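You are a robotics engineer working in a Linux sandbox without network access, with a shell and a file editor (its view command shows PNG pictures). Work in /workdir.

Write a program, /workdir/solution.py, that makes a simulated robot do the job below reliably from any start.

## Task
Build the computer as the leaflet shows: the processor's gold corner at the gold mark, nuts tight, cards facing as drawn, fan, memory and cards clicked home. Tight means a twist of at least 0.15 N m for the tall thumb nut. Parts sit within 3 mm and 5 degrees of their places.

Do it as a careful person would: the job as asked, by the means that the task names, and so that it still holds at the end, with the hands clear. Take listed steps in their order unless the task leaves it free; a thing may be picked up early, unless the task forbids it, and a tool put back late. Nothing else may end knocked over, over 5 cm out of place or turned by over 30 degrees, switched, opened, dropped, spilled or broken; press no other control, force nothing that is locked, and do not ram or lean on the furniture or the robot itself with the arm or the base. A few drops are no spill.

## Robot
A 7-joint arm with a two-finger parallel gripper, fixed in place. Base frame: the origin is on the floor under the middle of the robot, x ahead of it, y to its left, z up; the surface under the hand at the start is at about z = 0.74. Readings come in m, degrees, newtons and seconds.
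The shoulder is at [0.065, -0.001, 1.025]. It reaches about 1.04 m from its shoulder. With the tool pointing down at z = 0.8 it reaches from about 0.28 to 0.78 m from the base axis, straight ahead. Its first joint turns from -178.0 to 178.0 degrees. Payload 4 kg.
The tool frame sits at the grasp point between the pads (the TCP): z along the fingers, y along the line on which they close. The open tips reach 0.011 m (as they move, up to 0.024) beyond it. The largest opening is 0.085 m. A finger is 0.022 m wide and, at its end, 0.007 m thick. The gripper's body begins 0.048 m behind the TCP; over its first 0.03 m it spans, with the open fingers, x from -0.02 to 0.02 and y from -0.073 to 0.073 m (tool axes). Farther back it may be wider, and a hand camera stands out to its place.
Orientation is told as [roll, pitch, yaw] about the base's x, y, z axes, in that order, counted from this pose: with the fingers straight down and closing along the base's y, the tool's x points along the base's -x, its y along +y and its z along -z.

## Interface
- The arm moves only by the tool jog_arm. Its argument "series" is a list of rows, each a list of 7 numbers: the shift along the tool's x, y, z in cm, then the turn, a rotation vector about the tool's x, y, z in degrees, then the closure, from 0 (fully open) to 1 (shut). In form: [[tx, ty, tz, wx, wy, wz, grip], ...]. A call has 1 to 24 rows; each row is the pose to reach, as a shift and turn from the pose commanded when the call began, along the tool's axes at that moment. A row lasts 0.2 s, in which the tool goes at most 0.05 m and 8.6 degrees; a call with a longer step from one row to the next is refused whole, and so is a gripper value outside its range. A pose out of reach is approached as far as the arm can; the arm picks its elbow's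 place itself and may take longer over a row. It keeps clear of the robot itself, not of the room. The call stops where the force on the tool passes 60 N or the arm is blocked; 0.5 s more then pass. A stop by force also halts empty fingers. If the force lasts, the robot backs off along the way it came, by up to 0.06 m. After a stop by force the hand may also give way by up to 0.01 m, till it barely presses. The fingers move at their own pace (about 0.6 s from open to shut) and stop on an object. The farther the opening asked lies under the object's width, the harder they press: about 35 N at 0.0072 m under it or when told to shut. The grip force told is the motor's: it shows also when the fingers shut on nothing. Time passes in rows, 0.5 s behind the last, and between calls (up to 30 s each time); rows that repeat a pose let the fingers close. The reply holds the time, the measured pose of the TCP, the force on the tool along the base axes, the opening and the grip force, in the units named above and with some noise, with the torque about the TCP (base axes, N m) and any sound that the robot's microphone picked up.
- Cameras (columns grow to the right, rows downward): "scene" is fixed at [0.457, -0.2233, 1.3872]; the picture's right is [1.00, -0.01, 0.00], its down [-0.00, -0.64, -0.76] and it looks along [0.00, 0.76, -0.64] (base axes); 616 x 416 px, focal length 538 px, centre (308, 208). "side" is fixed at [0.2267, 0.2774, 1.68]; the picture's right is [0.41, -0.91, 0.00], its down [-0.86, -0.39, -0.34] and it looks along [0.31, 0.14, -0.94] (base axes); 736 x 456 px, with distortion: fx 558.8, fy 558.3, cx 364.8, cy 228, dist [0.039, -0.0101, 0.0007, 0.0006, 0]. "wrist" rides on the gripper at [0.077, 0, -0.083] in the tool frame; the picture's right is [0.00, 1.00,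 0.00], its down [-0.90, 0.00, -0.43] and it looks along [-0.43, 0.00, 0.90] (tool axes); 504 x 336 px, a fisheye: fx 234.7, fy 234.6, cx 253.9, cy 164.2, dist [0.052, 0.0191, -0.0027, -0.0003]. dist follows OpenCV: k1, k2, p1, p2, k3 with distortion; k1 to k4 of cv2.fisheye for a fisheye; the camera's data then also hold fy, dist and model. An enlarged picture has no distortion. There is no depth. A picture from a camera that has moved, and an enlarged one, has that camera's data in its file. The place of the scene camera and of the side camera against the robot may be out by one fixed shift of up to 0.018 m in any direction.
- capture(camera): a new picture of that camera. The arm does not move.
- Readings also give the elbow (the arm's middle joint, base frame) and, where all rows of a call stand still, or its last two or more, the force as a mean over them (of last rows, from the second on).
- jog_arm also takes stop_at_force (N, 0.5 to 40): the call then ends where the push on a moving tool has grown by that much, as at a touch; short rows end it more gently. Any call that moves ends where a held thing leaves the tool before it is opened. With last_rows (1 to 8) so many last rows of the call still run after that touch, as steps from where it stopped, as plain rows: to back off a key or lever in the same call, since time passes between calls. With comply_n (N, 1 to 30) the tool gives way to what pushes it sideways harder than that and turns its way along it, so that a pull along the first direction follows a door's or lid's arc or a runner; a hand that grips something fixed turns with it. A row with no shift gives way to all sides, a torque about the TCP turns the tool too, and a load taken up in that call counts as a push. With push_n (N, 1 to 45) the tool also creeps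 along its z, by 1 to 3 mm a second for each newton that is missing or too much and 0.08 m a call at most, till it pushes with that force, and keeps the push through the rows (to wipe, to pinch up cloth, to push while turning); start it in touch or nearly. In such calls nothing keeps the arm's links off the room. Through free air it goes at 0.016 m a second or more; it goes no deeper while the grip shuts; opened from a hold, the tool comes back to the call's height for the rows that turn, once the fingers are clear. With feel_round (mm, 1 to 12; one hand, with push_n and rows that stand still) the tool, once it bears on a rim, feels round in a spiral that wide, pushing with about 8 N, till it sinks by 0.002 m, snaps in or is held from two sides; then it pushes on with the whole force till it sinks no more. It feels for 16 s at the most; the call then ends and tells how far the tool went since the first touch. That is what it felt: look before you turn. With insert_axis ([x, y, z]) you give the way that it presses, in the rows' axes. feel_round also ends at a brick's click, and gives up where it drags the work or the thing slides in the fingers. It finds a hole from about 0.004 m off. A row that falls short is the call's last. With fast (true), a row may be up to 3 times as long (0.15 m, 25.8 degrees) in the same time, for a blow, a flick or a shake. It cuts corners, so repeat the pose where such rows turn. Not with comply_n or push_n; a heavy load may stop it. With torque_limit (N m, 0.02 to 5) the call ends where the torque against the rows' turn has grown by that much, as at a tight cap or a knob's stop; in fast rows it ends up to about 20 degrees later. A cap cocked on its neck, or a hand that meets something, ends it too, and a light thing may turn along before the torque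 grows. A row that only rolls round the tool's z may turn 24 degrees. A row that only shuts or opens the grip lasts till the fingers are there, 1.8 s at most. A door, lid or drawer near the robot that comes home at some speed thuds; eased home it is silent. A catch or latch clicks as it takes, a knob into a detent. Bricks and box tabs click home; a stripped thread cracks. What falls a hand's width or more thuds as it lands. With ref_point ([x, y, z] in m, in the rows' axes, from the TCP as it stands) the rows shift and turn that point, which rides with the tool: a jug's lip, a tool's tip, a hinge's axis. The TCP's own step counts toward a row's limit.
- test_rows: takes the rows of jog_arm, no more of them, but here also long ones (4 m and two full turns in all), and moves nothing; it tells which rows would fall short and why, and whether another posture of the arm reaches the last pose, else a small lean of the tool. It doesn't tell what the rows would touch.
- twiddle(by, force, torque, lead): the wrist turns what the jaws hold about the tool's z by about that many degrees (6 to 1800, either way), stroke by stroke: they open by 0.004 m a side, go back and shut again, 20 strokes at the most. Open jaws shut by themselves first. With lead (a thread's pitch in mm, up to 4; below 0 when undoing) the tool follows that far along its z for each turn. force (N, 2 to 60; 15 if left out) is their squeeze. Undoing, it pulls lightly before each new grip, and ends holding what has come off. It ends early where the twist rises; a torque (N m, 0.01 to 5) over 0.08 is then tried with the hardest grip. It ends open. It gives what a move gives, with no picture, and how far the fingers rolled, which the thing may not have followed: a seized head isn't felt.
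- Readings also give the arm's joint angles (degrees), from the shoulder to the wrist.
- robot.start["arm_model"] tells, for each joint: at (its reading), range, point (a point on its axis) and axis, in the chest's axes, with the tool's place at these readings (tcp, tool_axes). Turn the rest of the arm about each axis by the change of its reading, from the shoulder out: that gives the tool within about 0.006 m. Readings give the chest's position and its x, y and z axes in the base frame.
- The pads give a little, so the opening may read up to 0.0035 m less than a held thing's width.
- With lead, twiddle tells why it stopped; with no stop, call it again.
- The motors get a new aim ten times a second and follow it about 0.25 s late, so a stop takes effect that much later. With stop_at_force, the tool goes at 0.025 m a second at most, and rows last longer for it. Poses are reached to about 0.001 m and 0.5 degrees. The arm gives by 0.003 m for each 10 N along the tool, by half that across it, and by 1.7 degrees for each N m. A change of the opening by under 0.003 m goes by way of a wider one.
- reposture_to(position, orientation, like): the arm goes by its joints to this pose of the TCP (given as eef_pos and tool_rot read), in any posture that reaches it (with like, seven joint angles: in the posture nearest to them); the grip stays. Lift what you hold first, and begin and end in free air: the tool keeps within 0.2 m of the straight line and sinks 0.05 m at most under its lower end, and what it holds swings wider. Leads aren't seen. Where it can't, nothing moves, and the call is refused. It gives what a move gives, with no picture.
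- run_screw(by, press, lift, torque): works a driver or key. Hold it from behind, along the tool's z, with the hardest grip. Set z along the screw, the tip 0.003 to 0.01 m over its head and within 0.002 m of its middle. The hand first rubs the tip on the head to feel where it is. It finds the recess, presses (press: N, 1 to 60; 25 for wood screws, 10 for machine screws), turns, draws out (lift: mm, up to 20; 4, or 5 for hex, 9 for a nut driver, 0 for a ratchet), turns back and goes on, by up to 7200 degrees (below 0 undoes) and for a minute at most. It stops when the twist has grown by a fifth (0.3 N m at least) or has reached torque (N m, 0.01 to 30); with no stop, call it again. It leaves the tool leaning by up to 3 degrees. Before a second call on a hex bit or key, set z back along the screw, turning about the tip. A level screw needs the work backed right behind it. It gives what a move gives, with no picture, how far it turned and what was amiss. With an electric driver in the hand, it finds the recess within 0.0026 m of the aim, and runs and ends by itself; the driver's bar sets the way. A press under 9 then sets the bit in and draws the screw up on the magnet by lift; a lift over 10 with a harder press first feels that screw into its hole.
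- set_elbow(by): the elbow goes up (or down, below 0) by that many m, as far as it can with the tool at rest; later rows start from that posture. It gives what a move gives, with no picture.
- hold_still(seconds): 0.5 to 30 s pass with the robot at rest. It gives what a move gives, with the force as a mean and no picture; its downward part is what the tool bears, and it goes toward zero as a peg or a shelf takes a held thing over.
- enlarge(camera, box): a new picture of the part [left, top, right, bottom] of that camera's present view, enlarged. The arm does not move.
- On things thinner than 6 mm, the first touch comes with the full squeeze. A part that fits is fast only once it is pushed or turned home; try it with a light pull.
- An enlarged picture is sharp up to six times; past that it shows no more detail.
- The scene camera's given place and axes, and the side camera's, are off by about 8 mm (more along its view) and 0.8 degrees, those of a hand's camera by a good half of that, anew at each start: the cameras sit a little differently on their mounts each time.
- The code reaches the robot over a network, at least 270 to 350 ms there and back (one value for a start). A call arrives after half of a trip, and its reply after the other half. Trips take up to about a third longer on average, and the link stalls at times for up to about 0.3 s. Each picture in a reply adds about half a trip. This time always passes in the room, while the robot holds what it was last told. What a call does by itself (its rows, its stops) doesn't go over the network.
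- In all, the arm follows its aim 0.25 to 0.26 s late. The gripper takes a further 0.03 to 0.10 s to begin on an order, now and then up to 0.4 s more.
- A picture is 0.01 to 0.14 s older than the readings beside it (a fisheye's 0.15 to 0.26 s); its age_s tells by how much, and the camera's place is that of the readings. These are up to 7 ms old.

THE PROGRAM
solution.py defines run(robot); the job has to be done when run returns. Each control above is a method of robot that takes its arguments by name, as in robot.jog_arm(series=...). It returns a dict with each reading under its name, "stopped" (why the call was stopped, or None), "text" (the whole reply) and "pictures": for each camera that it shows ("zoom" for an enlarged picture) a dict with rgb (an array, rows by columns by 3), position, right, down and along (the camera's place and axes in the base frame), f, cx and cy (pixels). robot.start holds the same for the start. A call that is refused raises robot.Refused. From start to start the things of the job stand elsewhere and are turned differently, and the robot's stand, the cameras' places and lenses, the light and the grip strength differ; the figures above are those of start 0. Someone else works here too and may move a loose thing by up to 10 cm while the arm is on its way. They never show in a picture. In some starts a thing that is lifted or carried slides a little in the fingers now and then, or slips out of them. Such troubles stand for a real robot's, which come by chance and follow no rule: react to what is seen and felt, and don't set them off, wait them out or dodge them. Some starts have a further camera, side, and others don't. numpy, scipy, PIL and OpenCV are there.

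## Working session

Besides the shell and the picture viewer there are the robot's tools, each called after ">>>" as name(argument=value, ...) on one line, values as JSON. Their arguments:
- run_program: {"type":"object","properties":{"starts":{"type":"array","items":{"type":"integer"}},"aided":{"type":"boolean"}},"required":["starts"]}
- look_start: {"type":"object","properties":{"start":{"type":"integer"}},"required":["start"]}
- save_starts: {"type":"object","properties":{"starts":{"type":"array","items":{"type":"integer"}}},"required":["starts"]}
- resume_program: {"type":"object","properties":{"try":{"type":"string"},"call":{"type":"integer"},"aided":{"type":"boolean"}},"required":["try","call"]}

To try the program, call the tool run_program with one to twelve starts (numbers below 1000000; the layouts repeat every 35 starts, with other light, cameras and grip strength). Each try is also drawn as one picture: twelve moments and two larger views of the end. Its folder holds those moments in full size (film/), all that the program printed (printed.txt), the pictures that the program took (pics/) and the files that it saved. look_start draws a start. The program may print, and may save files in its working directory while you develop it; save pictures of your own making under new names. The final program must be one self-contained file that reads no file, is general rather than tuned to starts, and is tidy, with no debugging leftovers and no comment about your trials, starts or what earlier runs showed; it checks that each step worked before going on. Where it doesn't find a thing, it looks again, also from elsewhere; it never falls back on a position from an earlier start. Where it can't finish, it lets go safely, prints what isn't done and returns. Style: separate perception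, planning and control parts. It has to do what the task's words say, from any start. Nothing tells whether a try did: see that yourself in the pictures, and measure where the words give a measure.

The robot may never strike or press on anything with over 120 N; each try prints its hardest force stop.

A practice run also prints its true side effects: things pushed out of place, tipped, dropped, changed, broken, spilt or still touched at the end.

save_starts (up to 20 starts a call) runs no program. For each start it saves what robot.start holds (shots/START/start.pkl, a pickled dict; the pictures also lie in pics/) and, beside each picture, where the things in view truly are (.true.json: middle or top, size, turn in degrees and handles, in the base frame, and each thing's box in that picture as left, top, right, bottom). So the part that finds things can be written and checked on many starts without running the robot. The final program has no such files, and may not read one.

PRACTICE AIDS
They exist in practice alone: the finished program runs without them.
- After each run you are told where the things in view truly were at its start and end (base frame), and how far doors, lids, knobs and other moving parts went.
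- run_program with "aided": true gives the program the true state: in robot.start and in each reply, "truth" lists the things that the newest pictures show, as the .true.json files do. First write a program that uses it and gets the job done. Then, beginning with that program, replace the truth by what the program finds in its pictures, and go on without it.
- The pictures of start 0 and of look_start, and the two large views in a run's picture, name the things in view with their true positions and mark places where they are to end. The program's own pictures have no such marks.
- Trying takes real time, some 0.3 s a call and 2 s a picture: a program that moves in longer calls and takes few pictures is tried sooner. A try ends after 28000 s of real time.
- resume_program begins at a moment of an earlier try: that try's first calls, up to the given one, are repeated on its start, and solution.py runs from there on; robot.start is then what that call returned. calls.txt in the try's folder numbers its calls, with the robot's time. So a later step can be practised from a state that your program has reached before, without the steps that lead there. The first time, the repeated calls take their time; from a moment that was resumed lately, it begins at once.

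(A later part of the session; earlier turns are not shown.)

```bash
cd /workdir; cat src/g_job.py
```

```text
from d2_parts import *
from e2_grips import *
from f_arm import *
#>>

class Scout:
    """Takes the hand's camera round the bench and keeps the bench up to date."""
    TILES = ((200, 45), (190, -115), (-20, -130), (-240, -105), (-240, 50))
    FAR_TILES = ((-390, 70), (-390, -110), (-100, 110), (0, 10), (110, 130), (330, 50), (330, -110))

    def __init__(self, robot, arm):
        self.robot, self.arm, self.eye, self.bench = robot, arm, Eye(robot, arm), None

    def view(self, target, radius, distance, roll, slant=0., aside=0.):
        tool = viewpoint(self.arm.reach, self.eye.mount, target, distance, roll, self.bench.ceiling, slant, aside)
        self.arm.move(tool, opening=WIDEST)
        return self.eye.look(target, radius)

    def views(self, target, radius, distance):
        """Slanted views from three sides."""
        rolls = (-100, 0, 100) if self.arm.joints[6] < 0 else (100, 0, -100)
        return [self.view(target, radius, distance, roll, -15) for roll in rolls]

    def tile_views(self, tiles):
        return [view for x, y in tiles for view in self.views(apply(self.bench.mat, [x, y, 15]), 135, 270)]

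    def screened(self, views):
        """The views with everything in them that the bench knows of."""
        bench = self.bench
        return [view.screened(bench.floors(), -.5).screened(bench.fixtures(), 1).screened(bench.parts, 2.5)
                for view in views]

    def find_board(self, spin):
        """Spots the board from afar, then measures it and the camera's mounting from close by.

        Returns the processor's place on the board, as the gold mark shows it.
        """
        scene = View(self.robot.capture(camera='scene')['pictures']['scene'])
        self.bench = Bench(spot_board(scene, (0, 0, 750), 750, range(-180, 180, 4), 4)[1])
        self.arm.straighten()
        views = [self.view(apply(self.bench.board, [0, 0, SLOT_TOP]), 170, 300, 130 - spin)]
        board = spot_board(views[0], self.bench.board[:3, 3], 70, yaw_of(self.bench.board) + np.arange(-8, 9, 2), 3)[1]
        views += [self.view(apply(board, [0, 0, SLOT_TOP]), 125, distance, roll + spin * np.sign(-roll), *stand)
                  for distance, roll, *stand in ((230, 100, 10, 100), (190, 60, -25, 0), (230, 1, 10, -100),
                                                 (150, -40, 0, 0), (230, -85, -20, 100), (190, -125, 15, -60))]
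        board, self.eye.correction = calibrate(views, board)
        self.bench = Bench(board)
        return inv(board) @ gold_mark(views, board @ raised(SOCKET, BOARD_TOP))

    def track_board(self, views, others=(), start=None):
        """Follows the shifts that pushing gives the board. Returns whether it shows where it should."""
        bench = self.bench
        views = [view.screened([*bench.parts, *others], 1) for view in views]
        board, _, support = adjust(views, BOARD, bench.board if start is None else start, (1, 1, 0, 0, 0, .2), (8, 5, 3, 2))
        note('board', gap(bench.board, board)[[0, 1, 5]], support)  #dev
        if support > .55:
            bench.shift_board(board)
        return support > .55

    def find_board_again(self):
        board = self.bench.board
        views = self.views(apply(board, [0, 0, SLOT_TOP]), 170, 300)
        if not self.track_board(views):
            self.track_board(views, start=spot_board(views[1], board[:3, 3], 120, yaw_of(board) + np.arange(-30, 31), 2)[1])

    def survey(self, wanted):
        """Looks over the mat and around it for the parts."""
        bench = self.bench
        views = self.screened(self.tile_views(self.TILES))
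        for kind in sorted(wanted, key=lambda kind: kind is NUT):
            part = sight(views, kind, bench.relief(), BENCH_AREA)
            note('survey', kind.name, bench.on_mat(part.middle), part.merit, tilt_of(part.pose))  #dev
            if part.merit > POSSIBLE:
                bench.add(part)
                views = [view.screened([part], 3) for view in views]

    def measure(self, guess, again=True):
        """The part that shows from close by about where the guess is, or None."""
        bench, kind = self.bench, guess.kind
        views = self.screened(self.views(guess.middle, kind.shape.radius + 18, 190))
        area = bench.on_mat(guess.middle) + [[-20], [20]]
        part = search(views, kind, [*scatter(kind, bench.relief(), area, 10000), [guess.pose]])
        note('measure', kind.name, part.merit, part.middle - guess.middle, tilt_of(part.pose), part.middle[2] - kind.shape.size[2] / 2 - bench.level)  #dev
        if part.merit < POSSIBLE:
            return None
        if again and norm(part.middle - guess.middle) > 14:
            return self.measure(part, False)
        part = settle(views, part, bench.level)
        if kind is SINK:
            part.pose = along_fins(views, part.pose)
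        elif kind is NUT:
            way = np.cross(UP, part.pose[:3, 2]) if tilt_of(part.pose) > 5 else bench.board[:3, 1]
            part.pose = part.pose @ turn('z', np.degrees(np.arctan2(*(way @ part.pose[:3, 1::-1]))) - 90)
        check(part)  #dev
        return part

    def seek(self, kind, tiles):
        """A part of this kind that the bench doesn't know of, around these places on the mat, or None."""
        views = self.screened(self.tile_views(tiles))
        area = np.clip([np.min(tiles, 0) - 130, np.max(tiles, 0) + 130], *BENCH_AREA)
        for _ in range(3):
            guess = sight(views, kind, self.bench.relief(), area)
            note('seek', kind.name, self.bench.on_mat(guess.middle), guess.merit, tilt_of(guess.pose))  #dev
            if guess.merit < POSSIBLE / 2:
                return None
            if part := self.measure(guess):
                return part
            views = [view.screened([guess], 3) for view in views]
        return None

    def find(self, kind):
        """A loose part of this kind, freshly measured: the one last in hand, or the nearest to the board."""
        bench, part = self.bench, None
        loose = [part for part in bench.parts if part.kind is kind and not part.seated]
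        if loose:
            guess = min(loose, key=lambda part: (not part.handled, norm(bench.on_mat(part.middle))))
            bench.parts.remove(guess)
            part = guess.merit and self.measure(guess) or self.seek(kind, [bench.on_mat(guess.middle)])
        part = part or self.seek(kind, (*self.TILES, (0, 10))) or self.seek(kind, self.FAR_TILES)
        if not part:
            raise Setback(f'the {kind.name} is nowhere to be seen')
        part.handled = True
        bench.add(part)
        return part

    def confirm(self, part):
        """Checks by sight that the part is in its seat; if it isn't, it counts as loose again."""
        bench, kind = self.bench, part.kind
        views = self.views(part.middle, kind.shape.radius + 30, 190)
        self.track_board(views)
        bench.parts.remove(part)
        jitter = RANDOM.normal(size=(2000, 6)) * [1, 1, 1, 2, 2, 2] * RANDOM.random((2000, 1)) * 3
        views = self.screened(views)
        seen = search(views, kind, [part.pose @ about(kind.shape.middle, nudge(jitter))])
        seen = max(seen, polish(views, kind, part.pose, FREE / 4), key=lambda match: match.merit)
        if kind is SINK:
            seen.pose = along_fins(views, seen.pose)
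        off, angle = kind.misfit(part.pose, seen.pose)
        note('confirm', kind.name, off, angle, seen.merit)  #dev
        fastened = kind is NUT or SEATINGS[kind].push
        shows, placed = seen.merit > POSSIBLE, norm(off) < (3 if fastened else 1.6) and angle < (6 if fastened else 3)
        if shows and placed or fastened and seen.merit < SURE:
            bench.parts.append(part)
            return
        bench.parts.append(replace(seen if shows else part, seated=False, handled=True))
        raise Setback(f'the {kind.name} does not show in its place')


class Hand:
    """Takes, carries and fits parts."""
    TAPS = [(0, 0), *((r * np.cos(a), r * np.sin(a)) for r, count in ((1.4, 6), (2.7, 11))
                      for a in np.arange(count) * 4 * np.pi / count * (1 if count % 2 else .5))]
    PUSHES = [(0, 0), (2.5, 0), (-2.5, 0), (0, 2), (0, -2), (5, 0), (-5, 0)]
    TWIST, PITCH = .25, .8

    def __init__(self, arm, scout):
        self.arm, self.scout, self.bench = arm, scout, scout.bench
        self.load, self.width = None, 0.  # the transfer under way, and the opening at which it is held

    @property
    def carried(self):
        return self.arm.pose @ self.load.held

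    def lift(self, height):
        """Rises straight up to this height of the tool, gently at first."""
        arm = self.arm
        rise = height - arm.aim[2, 3]
        if rise > 1:
            arm.move(raised(arm.aim, min(20, rise)), step=4, stop_at_force=12)
        if rise > 21:
            arm.move(arm.reach.drawn_in(raised(arm.aim, height - arm.aim[2, 3])), step=20)

    def clear_height(self, tool):
        """The height at which the empty hand, turned like this, is over everything."""
        return tool[2, 3] + self.bench.ceiling - lowest(tool, self.arm.opening)

    def rise(self):
        self.lift(self.clear_height(self.arm.aim))

    def carrying_height(self, tool):
        """The height at which hand and load pass over everything on the way to the pose."""
        arm, load, relief = self.arm, self.load, self.bench.relief()
        way = np.array([arm.aim, *arm.reach.line(arm.aim, tool, arm.joints[6], 10)[0]])
        cloud = np.r_[hand_shape(round(arm.opening)).skin, apply(load.held, load.part.shape.skin)]
        room = np.minimum(relief.room(way, cloud, 12) - 15, apply(way, cloud)[..., 2].min(1) - self.bench.level - 50)
        return (way[:, 2, 3] - room).max()

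    def travel(self, tool, opening=None):
        """Comes down to the pose from above. A load is carried low."""
        arm = self.arm
        height = self.carrying_height(tool) if self.load else max(map(self.clear_height, (arm.aim, tool)))
        self.lift(height if self.load else self.clear_height(arm.aim))
        arm.move(arm.reach.drawn_in(raised(tool, max(0., height - tool[2, 3]))), opening=opening, step=25 if self.load else 40)
        return arm.follow([arm.reach.leaned(tool)], step=5, stop_at_force=6)

    def take(self, transfer):
        arm, part, pinch = self.arm, transfer.part, transfer.pinch
        tool = part.pose @ inv(transfer.held)
        way_up = unit(UP - tool[2, 1] * tool[:3, 1])
        top = apply(part.pose, part.shape.corners)[:, 2].max()
        if self.travel(shift(*(way_up * (top + 10 - lowest(tool, pinch.width)))) @ tool, pinch.opening):
            raise Setback(f'the hand met something over the {part.kind.name}')
        view = self.scout.eye.look(part.middle, part.shape.radius + 12)
        view = view.screened([*self.bench.fixtures(), *(other for other in self.bench.parts if other is not part)], 1)
        seen, _, support = adjust([view], part.shape, part.pose, 1.5 * abs(1 - abs(part.pose[2, [0, 1, 2, 0, 1, 2]])) * [1, 1, 1, 0, 0, 0])
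        note('hover', gap(part.pose, seen)[:3], support, polish([view], part.kind, part.pose, np.zeros(6)).merit)  #dev
        if support < .35 or norm(gap(part.pose, seen)[:3]) > 2.5:
            raise Setback(f'the {part.kind.name} has moved')
        arm.follow([tool], step=2, stop_at_force=5)
        off = gap(tool, arm.pose)
        if abs(off[:3]).max() > 2.5:
            raise Setback(f'the fingers met something beside the {part.kind.name}')
        arm.grip(0)
        note('grip', off, gap(tool, arm.pose), arm.opening, arm.reply['gripper_force'], arm.force)  #dev
        if abs(arm.opening - pinch.width) > 3:
            arm.grip(pinch.opening)
            raise Setback(f'the fingers did not close on the {part.kind.name}')
        transfer.held = inv(nudge(gap(tool, arm.pose) * [1, 0, 1, 0, 1, 0])) @ transfer.held
        self.load, self.width = transfer, arm.opening
        self.bench.parts.remove(part)

    def holds(self):
        return self.load is not None and self.arm.opening > self.width - max(2.5, self.width / 3)

    def tool_at(self, height, aside=(0, 0)):
        """The tool's pose that has the load this high over its goal, and this far aside."""
        load = self.load
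        pose = raised(load.goal.pose @ shift(*np.r_[aside, 0] @ (turn('z', -yaw_of(load.goal.pose)) @ load.goal.pose)[:3, :3]), height)
        return self.arm.reach.leaned(pose @ inv(load.held), apply(pose, load.part.kind.foot))

    def height(self):
        """How far over its goal the load is, if it hasn't slid in the fingers."""
        middle = self.load.part.shape.middle
        return (apply(self.carried, middle) - apply(self.load.goal.pose, middle))[2]

    def bring(self):
        """Carries the load over its goal, and checks there where the board is."""
        arm, load, bench = self.arm, self.load, self.bench
        if self.travel(self.tool_at(load.goal.fit.hover + 4)):
            arm.move(raised(arm.aim, 6), step=2)
        if not self.holds():
            raise Setback(f'the {load.part.kind.name} is no longer in the fingers')
        if load.goal.is_seat:
            seat = inv(bench.board) @ load.goal.pose
            view = self.scout.eye.look(apply(load.goal.pose, load.part.kind.foot), 90)
            self.scout.track_board([view], [Thing(load.part.shape, self.carried)])
            load.goal.pose = bench.board @ seat

    def tap(self, aside, start):
        """Lowers the load from the start's height till it rests on something; returns how high that is."""
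        arm = self.arm
        if start is not None:
            arm.follow([self.tool_at(start, aside)], step=1, stop_at_force=6)
        arm.follow([self.tool_at(-5, aside)], step=.5, stop_at_force=3.5)
        note('tap', np.array(aside), gap(self.load.goal.pose, self.carried), arm.force)  #dev
        return self.height()

    def comes_up(self, height):
        """Tries to lift the load by this much with a light pull; returns whether it came."""
        stuck = self.arm.follow([raised(self.arm.aim, height)], step=1, stop_at_force=7)
        if stuck:
            self.arm.ease()
        return not stuck

    def put(self):
        """Brings the load into its goal by feel: it taps around till it drops in, or pushes till it clicks."""
        arm, load, fit = self.arm, self.load, self.load.goal.fit
        off, angle = load.part.kind.misfit(load.goal.pose, self.carried)
        in_place = (fit.push or load.part.kind is NUT) and norm(off[:2]) < 1.5 and off[2] < 6.5 and angle < 4
        if not in_place:
            self.bring()
        arm.sounds, heights = '', {}
        start = None if in_place else max(fit.hover - 1.5, self.height() - 5.5)
        for aside in self.PUSHES if fit.push else self.TAPS:
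            if heights and max(heights.values()) - min(heights.values()) > fit.rim:
                aside = min(heights, key=heights.get)
            heights[aside] = height = self.tap(aside, start)
            if height > fit.hover + 16 or not self.holds():
                break
            if fit.push:
                arm.press(fit.push)
            if height < max(fit.caught, max(heights.values()) - fit.rim) or 'snap' in arm.sounds:
                return
            start = max(fit.hover - 2, max(heights.values()) + 3)
            if not self.comes_up(start - self.height()) and fit.push:
                return
        raise Setback(f'the {load.part.kind.name} does not go into its place')

    def tighten(self):
        """Runs the nut that the fingers hold down its stud until it is tight."""
        arm, load = self.arm, self.load
        over_stud = raised(load.goal.pose, 2.5) @ load.pinch.stance(0, 0)
        self.let_go(False)
        for _ in range(6):
            stopped = arm.command('twiddle', by=1080, force=15, torque=self.TWIST, lead=self.PITCH)
            note('twiddle', (arm.pose[:3, 3] - over_stud[:3, 3]), tilt_of(arm.pose), arm.reply['fingers rolled'], stopped)  #dev
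            arm.grip(self.width + 8)
            twist = re.search(r'([\d.]+) N m', stopped or '')
            if stopped and ('torque asked for' in stopped or twist and float(twist[1]) >= .18):
                return
            if stopped:
                break
            arm.move(arm.reach.leaned(arm.reach.facing(over_stud[:3, 3], arm.joints[6])), step=2)
        raise Setback('the nut does not come tight')

    def let_go(self, open_fingers=True):
        """Leaves the load where it is."""
        load = self.load
        self.bench.parts.append(replace(load.part, pose=self.carried, merit=load.part.merit * self.holds()))
        self.load = None
        if open_fingers:
            self.arm.grip(load.release)

    def deliver(self, transfer):
        """Takes the part to its goal, fastens it there if that is its seat, and withdraws."""
        self.take(transfer)
        practice(self)  #dev
        self.put()
        if transfer.goal.is_seat and transfer.part.kind is NUT:
            self.tighten()
        else:
            self.let_go()
        part = self.bench.parts[-1]
        part.pose, part.seated = transfer.goal.pose, transfer.goal.is_seat
        self.rise()

    def withdraw(self):
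        """Gets the hand empty and clear after a setback. What it holds goes back to where it came from."""
        arm, load = self.arm, self.load
        arm.ease()
        if self.holds() and norm(gap(load.part.pose, self.carried)[:3]) > 4:
            load.goal = Place(load.part.pose, IN_HOLDER if self.bench.on_stand(load.part) else IN_THE_OPEN)
            with suppress(Setback):
                self.put()
            with suppress(Setback):
                arm.follow([raised(arm.aim, -60)], step=1, stop_at_force=3)
        if self.load:
            self.let_go(self.holds())
        arm.follow([arm.reach.drawn_in(raised(arm.aim, max(0, self.clear_height(arm.aim) - arm.aim[2, 3])))], step=4)
        arm.straighten()


# ----------------------------------------------------------------- the job

def card_seats(kind, colour):
    return [(kind, shift(x, y, SLOT_TOP - 5) @ turn('z', 90 * (width > length)) @ shift(*-kind.foot))
            for x, y, length, width in SLOTS[colour][0]]


def leaflet_steps(mark):
    """The parts in the leaflet's order, each with its seat on the board."""
    memory = sorted(card_seats(MEMORY, 'white'), key=lambda step: (step[1][0, 3] > 0, abs(step[1][0, 3])))
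    return [(PROCESSOR, raised(mark, 26.5 - BOARD_TOP)), (SINK, raised(SOCKET, 29.5)),
            *((NUT, raised(STUDS[k], 72.2)) for k in (0, 2, 1, 3)), (FAN, raised(SOCKET, 68.5)), *memory,
            *card_seats(RED, 'red'), *card_seats(BLUE, 'blue'),
            *card_seats(YELLOW, 'yellow'), *card_seats(PURPLE, 'purple')]


def free_spots(scout, planner):
    """A few empty places on the mat where the planner's part would be handy."""
    bench, radius = scout.bench, planner.part.shape.radius + 5
    places = lattice(MAT.corners.min(0) * [1, 1, 0] + [radius, radius, 0], MAT.corners.max(0) - [radius, radius, 0], 15)
    places = places[planner.relief.at(places, int(radius)) == 0]
    room = sum(planner.relief.at(places, margin) <= 0 for margin in (30, 45, 60, 75))
    places = apply(bench.mat, places)
    places = places[np.argsort(abs(norm((places - planner.reach.shoulder)[:, :2], axis=1) - 500) / 60 - room)]
    views, spots = scout.tile_views([bench.on_mat(places[0])]) if len(places) else [], []
    for place in places:
        if all(norm(place - spot) > 40 for spot in spots) and looks_empty(views, place, radius):
            spots.append(place)
    note('spots', [bench.on_mat(s) for s in spots[:3]])  #dev
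    return spots[:3]


def advance(scout, hand, kind, seat, variety):
    """Brings a part of this kind one move nearer to the seat."""
    bench = scout.bench
    planner = Planner(hand.arm.reach, bench, scout.find(kind), variety)
    transfer = (planner.first_move(planner.stages(bench.board @ seat, []))
                or planner.first_move(planner.stages(bench.board @ seat, free_spots(scout, planner))))
    if not transfer:
        raise Setback(f'there is no way to take the {kind.name}')
    note('plan', PINCHES[kind].index(transfer.pinch), 'lean', 180 - tilt_of(transfer.part.pose @ inv(transfer.held)), 180 - tilt_of(transfer.goal.pose @ inv(transfer.held)), 'to', bench.on_mat(transfer.goal.pose[:3, 3]), tilt_of(transfer.goal.pose), 'area', transfer.pinch.grasp(inv(transfer.held)[None])[0])  #dev
    hand.deliver(transfer)


def install(scout, hand, kind, seat):
    """Fits one part, trying again after setbacks. Returns whether it is done."""
    setbacks = 0
    for _ in range(20):
        try:
            if part := scout.bench.occupant(kind, seat):
                scout.confirm(part)
                return True
            advance(scout, hand, kind, seat, 10. * setbacks)
        except Setback as setback:
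            print(f'Setback with the {kind.name}: {setback}.')
            note('SETBACK', setback)  #dev
            setbacks += 1
            with suppress(Setback):
                hand.withdraw()
                if setbacks % 2 == 0:
                    scout.find_board_again()
            if setbacks == 7:
                break
    return False


def run(robot):
    robot = watch(robot)  #dev
    arm = Arm(robot)
    scout = Scout(robot, arm)
    WATCH.update(scout=scout, arm=arm)  #dev
    for spin in (0, 20, 40):
        try:
            steps = leaflet_steps(scout.find_board(spin))
            scout.survey([kind for kind, _ in steps])
            break
        except Setback as setback:
            print(f'Setback while looking round: {setback}.')
    else:
        print('Nothing is done: the board could not be made out.')
        return
    hand = Hand(arm, scout)
    WATCH.update(hand=hand)  #dev
    steps = choose(steps)  #dev
    for done, (kind, seat) in enumerate(steps):
        note('==', kind.name)  #dev
        if not install(scout, hand, kind, seat):
            if WATCH.get('go on'): note('FAILED', kind.name); continue  #dev
            print('Not done:', ', '.join(kind.name for kind, _ in steps[done:]))
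            return
    WATCH['save']()  #dev
    print('The computer is built.')
```

```bash
cd /workdir; cat src/c_fit.py src/d1_board.py src/d2_parts.py
```

```text
from a_geometry import *
#>>

# -------------------------------------------------------------- perception

def opponent(rgb):
    """Log brightness and two colour differences, in which light and colour cast are mere offsets."""
    log = np.log(rgb.astype('f4') + 20)
    return np.stack([log.mean(-1), 1.5 * (log[..., 0] - log[..., 1]), 1.5 * (log[..., 1] - log[..., 2])], -1)


def edge_field(image, blur):
    """The image's edges, spread by the blur, as vectors up to 127 long at twice the angle of their normals."""
    root = 16 * np.sqrt(image.astype('f4') + 10)
    dx, dy = (cv2.Sobel(root, cv2.CV_32F, *order) / 8 for order in ((1, 0), (0, 1)))
    doubled = ((dx + 1j * dy) ** 2).sum(-1)
    slope = 16 * np.sqrt(doubled)
    crest = cv2.Canny(slope.real.astype('i2'), slope.imag.astype('i2'), 30, 30, L2gradient=True) > 0
    doubled *= crest / (abs(doubled) + 25)
    spread = 2.5 * blur * cv2.GaussianBlur(np.dstack([doubled.real, doubled.imag]), (0, 0), blur)
    return (127 * spread / np.maximum(1, norm(spread, axis=-1, keepdims=True))).astype('i1')


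def paint_field(colours, paint, blur=1):
    """How much of the paint shows around each pixel, out of 255."""
    least, most = np.transpose([np.array(paint.hue) / 2, 255 * np.array(paint.saturation), 255 * np.array(paint.value)])
    mask = cv2.inRange(colours, least, most) | cv2.inRange(colours, least + [180, 0, 0], most + [180, 0, 0])
    return cv2.GaussianBlur(mask, (0, 0), blur)


class View:
    """A picture with its camera. told is the camera's pose as reported, pose the corrected one."""

    def __init__(self, picture):
        self.model, self.size = picture.get('model'), np.array(picture['rgb'].shape[1::-1])
        self.rgb = picture['rgb']  #dev
        self.focal = np.array([picture['f'], picture.get('fy', picture['f'])])
        self.centre = np.array([picture['cx'], picture['cy']]) - .5
        self.lens = np.array(picture.get('dist', ()))
        left, _, right = np.linalg.svd(np.array([picture[k] for k in ('right', 'down', 'along')]).T)
        self.told = self.pose = frame(1000 * np.array(picture['position']), left @ right)
        self.smooth = cv2.GaussianBlur(picture['rgb'], (0, 0), .7)
        self.field = cache(partial(edge_field, self.smooth))
        self.painted = lru_cache(4)(partial(paint_field, cv2.cvtColor(self.smooth, cv2.COLOR_RGB2HSV)))
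        self.depth = np.pad(np.full(self.size[::-1] - 4, np.inf, 'f2'), 2)  # how far each pixel sees

    def pixels(self, points):
        """Where points given in the camera's frame show."""
        if self.model == 'fisheye':
            angle = np.minimum(np.arctan2(norm(points[..., :2], axis=-1, keepdims=True), points[..., 2:]), 1.5)
            flat = unit(points[..., :2]) * angle * np.polyval([*self.lens[::-1], 1], angle ** 2)
        else:
            flat = points[..., :2] / np.maximum(points[..., 2:], 1)
            if self.lens.size:
                flat = flat * np.polyval([*self.lens[1::-1], 1], np.minimum((flat ** 2).sum(-1, keepdims=True), 1))
        return flat * self.focal + self.centre

    def project(self, points):
        return self.pixels(apply(inv(self.pose), points))

    def scale(self, point):
        """Pixels to the mm at this point."""
        return self.focal[0] / norm(self.pose[:3, 3] - point)

    def screened(self, things, grown):
        """This enlarged picture with the things in it known, so that nothing is sought in or behind them."""
        view = copy(self)
        view.depth = self.depth.copy()
        for thing in things:
            local = inv(self.pose) @ thing.pose
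            for solid in thing.shape.bodies:
                corners = apply(local, solid.corners)
                pixels, pad = self.pixels(corners), 2 * abs(grown) * self.focal / max(corners[:, 2].min(), 20)
                low, high = (np.clip(p, 0, self.size).astype(int) for p in (pixels.min(0) - pad, pixels.max(0) + pad))
                if corners[:, 2].max() < 1 or (high <= low).any():
                    continue
                grid = np.stack(np.meshgrid(*(np.arange(a, b, 2) + .5 for a, b in zip(low, high))), -1)
                rays = np.dstack([(grid - self.centre) / self.focal, np.ones(grid.shape[:2])]) @ local[:3, :3]
                patch = view.depth[low[1]:high[1], low[0]:high[0]]
                depth = solid.entry(inv(local)[:3, 3], rays, grown).repeat(2, 0).repeat(2, 1)
                np.minimum(patch, depth[:patch.shape[0], :patch.shape[1]], out=patch)
        return view

    def shows(self, points, margin=2):
        """Which points lie in the picture and are not behind a known thing."""
        local = apply(inv(self.pose), points)
        pixels = self.pixels(local)
        inside = ((pixels > margin) & (pixels < self.size - 1 - margin)).all(-1)
        column, row = np.clip(pixels.round(), 0, self.size - 1).astype(int).T
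        return inside & (local[..., 2] < self.depth[row, column])

    def sample(self, pixels, image=None):
        pixels = pixels.astype('f4')
        return cv2.remap(self.smooth if image is None else image, pixels[..., 0], pixels[..., 1],
                         cv2.INTER_CUBIC, borderMode=cv2.BORDER_REPLICATE).astype('f4')

    def edges(self, shape, pose, margin=2):
        """The shape's edge points in view: own coordinates, pixels, normals, and how much each counts."""
        points, ways, worth = shape.seen_from(apply(inv(pose), self.pose[:3, 3]))
        keep = self.shows(apply(pose, points), margin)
        pixels = self.project(apply(pose, points[keep]))
        along = self.project(apply(pose, points[keep] + .1 * ways[keep])) - pixels
        return points[keep], pixels, unit(along)[:, ::-1] * [-1, 1], worth[keep]


def match_edges(view, shape, pose, reach):
    """Pairs each edge point of the shape with the picture's edge within reach pixels of it."""
    points, pixels, normals, worth = view.edges(shape, pose, reach + 3)
    if not len(points):
        return points, pixels, normals, np.zeros(0)
    offsets, along = np.arange(-reach - 1, reach + 1.01, .5), normals[:, ::-1] * [1, -1]
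    line = pixels[:, None] + offsets[:, None] * normals[:, None]
    profile = sum(view.sample(line + k * along[:, None]) for k in (-1.5, 0, 1.5)) / 3
    slope = norm(profile[:, 2:] - profile[:, :-2], axis=2)
    before, peak, after, offsets = slope[:, :-2], slope[:, 1:-1], slope[:, 2:], offsets[2:-2]
    merit = np.where((peak > before) & (peak >= after) & (peak > 3),
                     np.sqrt(peak) * np.exp(-.5 * (offsets / (.6 * reach)) ** 2), 0)
    best = np.arange(len(points)), merit.argmax(1)
    before, peak, after = before[best], peak[best], after[best]
    offset = offsets[best[1]] + .25 * (before - after) / np.minimum(before - 2 * peak + after, -1e-6)
    weight = (merit[best] > 0) * np.minimum(peak, 20) / 20 * worth
    return points, pixels + (offset * (weight > 0))[:, None] * normals, normals, weight


def adjust(views, shape, pose, freedom, reaches=(12, 8, 6, 4, 3, 2), mount_freedom=()):
    """Moves the shape, and if asked the camera on its mount, till its edges lie on those in the views.

    The freedoms tell how far each of the six coordinates is expected to be out; one of 0 is held.
    Returns the pose, the camera's correction and the share of edge points that lie on an edge.
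    """
    freedom = np.r_[freedom, mount_freedom]
    stiffness, change = np.diag(1 / (freedom + 1e-6) ** 2), np.zeros(len(freedom))
    cameras, support = [view.pose for view in views], 0.

    def place(x):
        if len(mount_freedom):
            for view, camera in zip(views, cameras):
                view.pose = camera @ nudge(x[6:])
        return pose @ about(shape.middle, nudge(x[:6]))

    def misses(x):
        at = place(x)
        return np.concatenate([((view.project(apply(at, points)) - found) * normals).sum(1)
                               for view, (points, found, normals, _) in zip(views, pairs)])

    for reach in reaches:
        at = place(change)
        pairs = [match_edges(view, shape, at, reach) for view in views]
        strength, miss = np.concatenate([p[3] for p in pairs]), misses(change)
        if len(miss) < 20:
            support = 0.
            break
        slopes = np.stack([(misses(change + d) - miss) / .01 for d in .01 * np.eye(len(change))], 1)
        step = np.zeros(len(change))
        for k in range(8):
            weight = strength / (1 + ((miss + slopes @ step) / max(.5, .5 * reach * .7 ** k)) ** 2)
            step = -np.linalg.solve(slopes.T @ (slopes * weight[:, None]) + stiffness,
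                                    slopes.T @ (weight * miss) + stiffness @ change)
        change += step
        support = np.mean((strength > 0) & (abs(miss + slopes @ step) < 1.2))
    return place(change), nudge(np.r_[change[6:], np.zeros(6)]), support
from c_fit import *
from b_kit import *
#>>

def board_pattern():
    """The board from above at 1 mm a pixel, with zero mean."""
    x, y = np.meshgrid(*[np.arange(-150, 151)] * 2)
    paint = np.tile(np.float32((20, 65, 45)), (*x.shape, 1))
    patches = [(slot, colour) for slots, colour in SLOTS.values() for slot in slots]
    patches += [((0, 32, 47, 47), SLOTS['white'][1]), ((0, 32, 38, 38), SLOTS['yellow'][1])]
    for (x0, y0, length, width), colour in patches:
        paint[(abs(x - x0) < length / 2) & (abs(y - y0) < width / 2)] = colour
    pattern, inside = opponent(cv2.GaussianBlur(paint, (0, 0), 2.5)), (abs(x) < 103) & (abs(y) < 88)
    return (pattern - pattern[inside].mean(0)) * inside[..., None]


def spot_board(view, around, span, yaws, grain):
    """Correlates the board's pattern with the picture laid flat. Returns the score and the board's pose."""
    steps = np.arange(-span - 150, span + 150, grain)
    x, y = np.meshgrid(around[0] + steps, around[1] + steps)
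    pixels = view.project(np.stack([x, y, np.full(x.shape, around[2] + SLOT_TOP - 2)], -1))
    flat = opponent(view.sample(pixels, cv2.GaussianBlur(view.smooth, (0, 0), 1)))
    window, size, pattern = (int(190 / grain) | 1,) * 2, int(300 / grain) | 1, board_pattern()
    contrast = window[0] * np.sqrt((cv2.blur(flat ** 2, window) - cv2.blur(flat, window) ** 2).sum(-1).clip(0) + .03)
    inner, best = np.s_[size // 2:-(size // 2), size // 2:-(size // 2)], (-1., None)
    for yaw in yaws:
        warp = cv2.getRotationMatrix2D((150, 150), -float(yaw), 1 / grain) + [0, 0, size // 2 - 150]
        template = cv2.warpAffine(pattern, warp, (size, size))
        score = cv2.matchTemplate(flat, template / np.linalg.norm(template), cv2.TM_CCORR) / contrast[inner]
        at = np.unravel_index(score.argmax(), score.shape)
        if score[at] > best[0]:
            best = score[at], shift(x[inner][at], y[inner][at], around[2]) @ turn('z', yaw)
    return best


def calibrate(views, board):
    """The board's pose and the correction of the camera's reported pose, from views at several angles."""
    corners = np.array([(90 * i, 70 * j, SLOT_TOP) for i, j in CORNERS])
    guesses = [spot_board(view, board[:3, 3], 30, yaw_of(board) + np.arange(-5, 6), 1.5)[1] for view in views]

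    def misses(x):
        points = apply(board @ nudge([*x[:3], 0, 0, x[3]]), corners)
        return np.r_[np.ravel([view.pixels(apply(inv(view.told @ nudge(x[4:])), points)) - pixels
                               for view, pixels in seen]), .02 * x[4:]]

    for _ in range(2):
        seen = []
        for view, guess in zip(views, guesses):
            starts = (adjust([view], SOCKETS, raised(guess, height), (5, 5, 10, 2, 2, 2))[0] for height in (-8, -4, 0, 4, 8))
            pose, _, support = max((adjust([view], BOARD, start, (2, 2, 3, 1, 1, 1), reaches=(4, 3, 2)) for start in starts),
                                   key=lambda fit: fit[2])
            if support > .6:
                seen.append((view, view.project(apply(pose, corners))))
        if len(seen) < 4:
            raise Setback('the board is not clear in enough views')
        x = least_squares(misses, np.zeros(10), loss='soft_l1').x
        for view in views:
            view.pose = view.told @ nudge(x[4:])
        board, more, support = adjust(views, BOARD, board @ nudge([*x[:3], 0, 0, x[3]]),
                                      (2, 2, 2, 0, 0, 1), (4, 3, 2, 2), (2, 2, 2, 1, 1, 1))
        guesses = [board] * len(views)
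    note('calibrated', gap(np.eye(4), board), gap(np.eye(4), nudge(x[4:]) @ more), support)  #dev
    if support < .8:
        raise Setback('the views of the board disagree')
    return board, nudge(x[4:]) @ more


class Eye:
    """The wrist camera."""

    def __init__(self, robot, arm):
        self.robot, self.arm = robot, arm
        self.whole = View(robot.capture(camera='wrist')['pictures']['wrist'])
        self.mount, self.correction = inv(arm.pose) @ self.whole.told, np.eye(4)

    def look(self, target, radius):
        """An enlarged picture of what lies within the radius of the target, with the hand in it known."""
        local = apply(inv(self.arm.pose @ self.mount @ self.correction), target)
        half = np.clip(self.whole.focal[0] * np.arctan(radius / norm(local)), 42, 160)
        centre = np.clip(self.whole.pixels(local), half, self.whole.size - half)
        corners = [int(c) for c in (*(centre - half), *(centre + half))]
        view = View(self.robot.enlarge(camera='wrist', box=corners)['pictures']['zoom'])
        view.pose, view.tool = view.told @ self.correction, view.told @ inv(self.mount)
        return view.screened([Thing(Shape(hand_shape(round(self.arm.opening)).solids[:-1]), view.tool)], .7)
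from d1_board import *
#>>

RANDOM = np.random.default_rng(0)
SIGHTS = unit(lattice((-1, -1, -1), (1, 1, 1), 1 / 3)[abs(lattice((-1, -1, -1), (1, 1, 1), 1 / 3)).max(1) > .9])
SAMPLES, BATCH = 96, 5000
EDGE_DOUBT, PAINT_DOUBT, PAINT_WORTH = .25, .4, .25
SURE, POSSIBLE = .45, .28  # merits of a match
FREE, UPRIGHT = np.ones(6), np.array([1., 1, 0, 0, 0, 1])


class Looks:
    """What a shape shows from each of the SIGHTS: samples of its edges and of its paints, and what each is worth."""

    def __init__(self, shape):
        self.shape = shape
        self.paints = list(dict.fromkeys(solid.paint for solid in shape.solids if solid.paint))
        columns = zip(*(self._edges(sight) + self._faces(sight) for sight in SIGHTS))
        self.points, self.ways, self.length, self.spots, self.paint, self.area = (np.array(c, 'f4') for c in columns)

    @staticmethod
    def _picks(worth):
        shares = np.cumsum(worth)
        return np.searchsorted(shares, (np.arange(SAMPLES) + .5) / SAMPLES * shares[-1]), shares[-1] / SAMPLES

    def _edges(self, sight):
        points, ways, worth = self.shape.seen_from(self.shape.middle + 180 * sight)
        picks, each = self._picks(worth * self.shape.step)
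        return points[picks].T, ways[picks].T, each

    def _faces(self, sight):
        shape, across = self.shape, np.linalg.svd(sight[None])[2][1:]
        eye = shape.middle + 180 * sight
        rays = lattice((-1, -1), (1, 1), 1 / 25) @ across * 1.05 * shape.radius - 180 * sight
        entries = np.array([solid.entry(eye, rays) for solid in shape.solids])
        first, reach = entries.argmin(0), entries.min(0)
        paint = np.array([self.paints.index(s.paint) if s.paint else 0 for s in shape.solids])[first]
        worth = np.array([s.paint.worth if s.paint else 0 for s in shape.solids])[first] * (reach < np.inf)
        picks, each = self._picks(worth * (1.05 * shape.radius / 25) ** 2)
        return (eye + rays * np.minimum(reach, 2)[:, None])[picks].T, paint[picks], each * PAINT_WORTH


looks_of = cache(Looks)


def evidence(views, shape, poses, grain, stride=1):
    """For each pose, how much in the views speaks for the shape being there, and how much could.

    Edges and paint count for it where they show and against it where they don't; what is hidden doesn't count.
    """
    looks, (total, most) = looks_of(shape), np.zeros((2, len(poses)))
    for view in views:
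        local = (inv(view.pose) @ poses).astype('f4')
        middles = local[:, :3, :3] @ shape.middle + local[:, :3, 3]
        near = np.flatnonzero((abs(view.pixels(middles) - view.size / 2) < .52 * view.size).all(1))
        if not len(near):
            continue
        axes, places = local[near, :3, :3], local[near, :3, 3:]
        sight = (-np.einsum('pi,pij->pj', middles[near], axes) @ SIGHTS.T).argmax(1)
        blur = max(1, round(.55 * grain * view.focal[0] / np.median(middles[near, 2])))

        def locate(samples):
            x, y, z = (axes @ samples[sight, :, ::stride] + places).swapaxes(0, 1)
            x, y = x / z, y / z
            column, row = (np.clip(u * f + c + .5, 0, n - 1).astype('i4')
                           for u, f, c, n in zip((x, y), view.focal.tolist(), view.centre.tolist(), view.size.tolist()))
            index = row * view.size[0] + column
            depth = view.depth.take(index)
            return x, y, index, (z < depth, depth > 0)

        def count(found, seen, worth, doubt):
            shown, framed = seen
            total[near] += stride * worth[sight] * ((found - doubt) * shown).sum(1)
            most[near] += stride * worth[sight] * (1 - doubt) * np.maximum(shown.sum(1), .75 * framed.sum(1))

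        x, y, index, seen = locate(looks.points)
        dx, dy, dz = (axes @ looks.ways[sight, :, ::stride]).swapaxes(0, 1)
        dx, dy, field = dx - x * dz, dy - y * dz, view.field(blur).reshape(-1, 2).take(index, 0)
        count(((dy * dy - dx * dx) * field[..., 0] - 2 * dx * dy * field[..., 1]) / (127 * (dx * dx + dy * dy) + 1e-9),
              seen, looks.length, EDGE_DOUBT)
        if looks.paints:
            _, _, index, seen = locate(looks.spots)
            paints = np.stack([view.painted(paint, blur) for paint in looks.paints])
            index = index + looks.paint[sight, ::stride].astype('i4') * view.depth.size
            count(paints.take(index) / 255, seen, looks.area, PAINT_DOUBT)
    return total, most


def distinct(kind, poses, scores, grain, count):
    """The best poses that differ from each other."""
    order = np.argsort(-scores)[:20 * count]
    cells = [apply(poses[order], [kind.shape.middle])[:, 0] / (2 * grain), 2 * poses[order, :3, 2]]
    cells += [2 * poses[order, :3, 0]] * bool(kind.symmetry)
    return poses[order[np.sort(np.unique(np.hstack(cells).round(), axis=0, return_index=True)[1])[:count]]]


def search(views, kind, batches, freedom=FREE):
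    """The part as the views show it, sought from these batches of poses by ever finer random steps."""
    shape, freedom = kind.shape, freedom * [1, 1, 1, 1, 1, kind.symmetry > 0]
    levers = np.sqrt((shape.size ** 2).sum() - shape.size ** 2) / 3
    steps = freedom * np.r_[1, 1, 1, np.degrees(1 / levers)]
    turns = [turn(axis, angle) for axis, free in zip('xyz', freedom[3:]) if free
             for angle in ((90, 180, 270) if axis == 'z' and np.ptp(shape.size[:2]) < 1 else (180,))]
    poses, scores = np.zeros((0, 4, 4)), np.zeros(0)
    for batch in batches:
        scores = np.r_[scores, evidence(views, shape, np.array(batch), 3.5, 4)[0]]
        best = np.argsort(-scores)[:BATCH]
        poses, scores = np.r_[poses, batch][best], scores[best]
    for grain, count, stride, flipped in ((3.5, 300, 4, 8), (2.2, 90, 3, 4), (1.4, 24, 2, 2), (.8, 6, 1, 0)):
        poses = distinct(kind, poses, scores, grain, count)
        poses = np.concatenate([poses, *(poses[:flipped] @ about(shape.middle, flip) for flip in turns)])
        for _ in range(10):
            size = (len(poses), 12, 6)
            moves = steps * RANDOM.normal(size=size) * (RANDOM.random(size) < .45)
            moves *= np.exp(RANDOM.uniform(np.log(.2 * grain), np.log(3 + grain), (*size[:2], 1)))
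            moves[:, 0] = 0
            tried = poses.repeat(12, 0) @ about(shape.middle, nudge(moves.reshape(-1, 6)))
            scores = evidence(views, shape, tried, grain, stride)[0].reshape(-1, 12)
            poses, scores = tried[12 * np.arange(len(poses)) + scores.argmax(1)], scores.max(1)
    return polish(views, kind, poses[scores.argmax()], freedom)


def polish(views, kind, pose, freedom):
    """The part with its edges laid exactly on those in the views."""
    pose = adjust(views, kind.shape, pose, 2 * freedom * [1, 1, 1, 1, 1, kind.symmetry > 0], (4, 3, 2))[0]
    total, most = evidence(views, kind.shape, pose[None], 1.5)
    return Part(kind, pose, float(total[0] / max(most[0], 40)))


def scatter(kind, relief, area, count, upright=False):
    """Batches of poses in which the part may rest within the area, which is given by two corners on the mat."""
    for _ in range(-int(-count // BATCH)):
        places, poses = RANDOM.uniform(*area, (BATCH, 2)), turn('z', RANDOM.uniform(0, 360, BATCH))
        floors = relief.at(places + RANDOM.normal(size=(BATCH, 2)) * (0 if upright else kind.shape.radius / 3))
        floors = floors + kind.perch * (RANDOM.random(BATCH) < .5) * (floors == 0)
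        if not upright:
            shares = (.3, .32, .32, .06) if kind.height > 20 else (.84, .04, .04, .08)
            leans = RANDOM.normal(size=(BATCH, 6)) * [0, 0, 0, 16, 6, 0] * (RANDOM.random((BATCH, 1)) < .7)
            poses = poses @ nudge(leans) @ turn('x', RANDOM.choice([0, 90, -90, 180], BATCH, p=shares))
        poses = poses @ shift(*-kind.shape.middle)
        low = (poses[:, 2, :3] @ kind.shape.corners.T).min(1) + poses[:, 2, 3]
        yield relief.mat @ frame(np.c_[places, floors - low]) @ poses


def sight(views, kind, relief, area):
    """The best match for a part of this kind within the area, as it was delivered or else any way up."""
    count = np.prod(area[1] - area[0]) / 2
    standing = search(views, kind.as_delivered, scatter(kind.as_delivered, relief, area, count, upright=True), UPRIGHT)
    standing.kind = kind
    if standing.merit > SURE and kind is not SINK:
        return standing
    fallen = search(views, kind, chain(scatter(kind, relief, area, 2 * count), [[standing.pose]]))
    return fallen if fallen.merit > standing.merit + .05 else standing


def settle(views, part, level):
    """The part exactly upright and on the mat, the table or its stand, if that is about how it shows."""
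    kind, foot = part.kind, part.middle[2] - part.shape.size[2] / 2 - level
    floor = min((TABLE_TOP, 0, kind.perch), key=lambda floor: abs(foot - floor))
    if tilt_of(part.pose) > 5 or abs(foot - floor) > 1.8:
        return part
    pose = shift(*part.middle - [0, 0, foot - floor]) @ turn('z', yaw_of(part.pose)) @ shift(*-part.shape.middle)
    return polish(views, kind, pose, UPRIGHT)


def along_fins(views, pose):
    """The heat sink's pose, with y along its fins."""
    top = apply(pose, lattice((-15, -15, 24), (15, 15, 24), 1 / 3)).reshape(91, 91, 3)
    stripes = sum(np.array([abs(np.diff(view.sample(view.project(top)), axis=axis)).mean() for axis in (0, 1)])
                  for view in views)
    return pose @ turn('z', 90 * (stripes[0] > stripes[1]))


def gold_mark(views, socket):
    """The socket's pose, turned by quarter turns so that the gold mark lies off its corner at -x, -y."""
    patch, poses = lattice((-31, -31, 0), (-25, -25, 0), 1), socket @ turn('z', (0, 90, 180, 270))
    gold = [np.mean([view.sample(view.project(points)[None], view.painted(MARK)) for view in views]) / 255
            for points in apply(poses, patch)]
    if max(gold) < .15 or max(gold) < 2 * sorted(gold)[-2]:
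        raise Setback('no gold mark shows')
    return poses[np.argmax(gold)]


def looks_empty(views, place, radius):
    """Whether some view shows nothing but plain mat around the place."""
    points = lattice(place - [radius, radius, 0], place + [radius, radius, 0], 2)
    return any(view.sample(view.project(points)[None], norm(view.field(2) / 127, axis=-1)).mean() < .03
               for view in views if view.shows(points).all())
```

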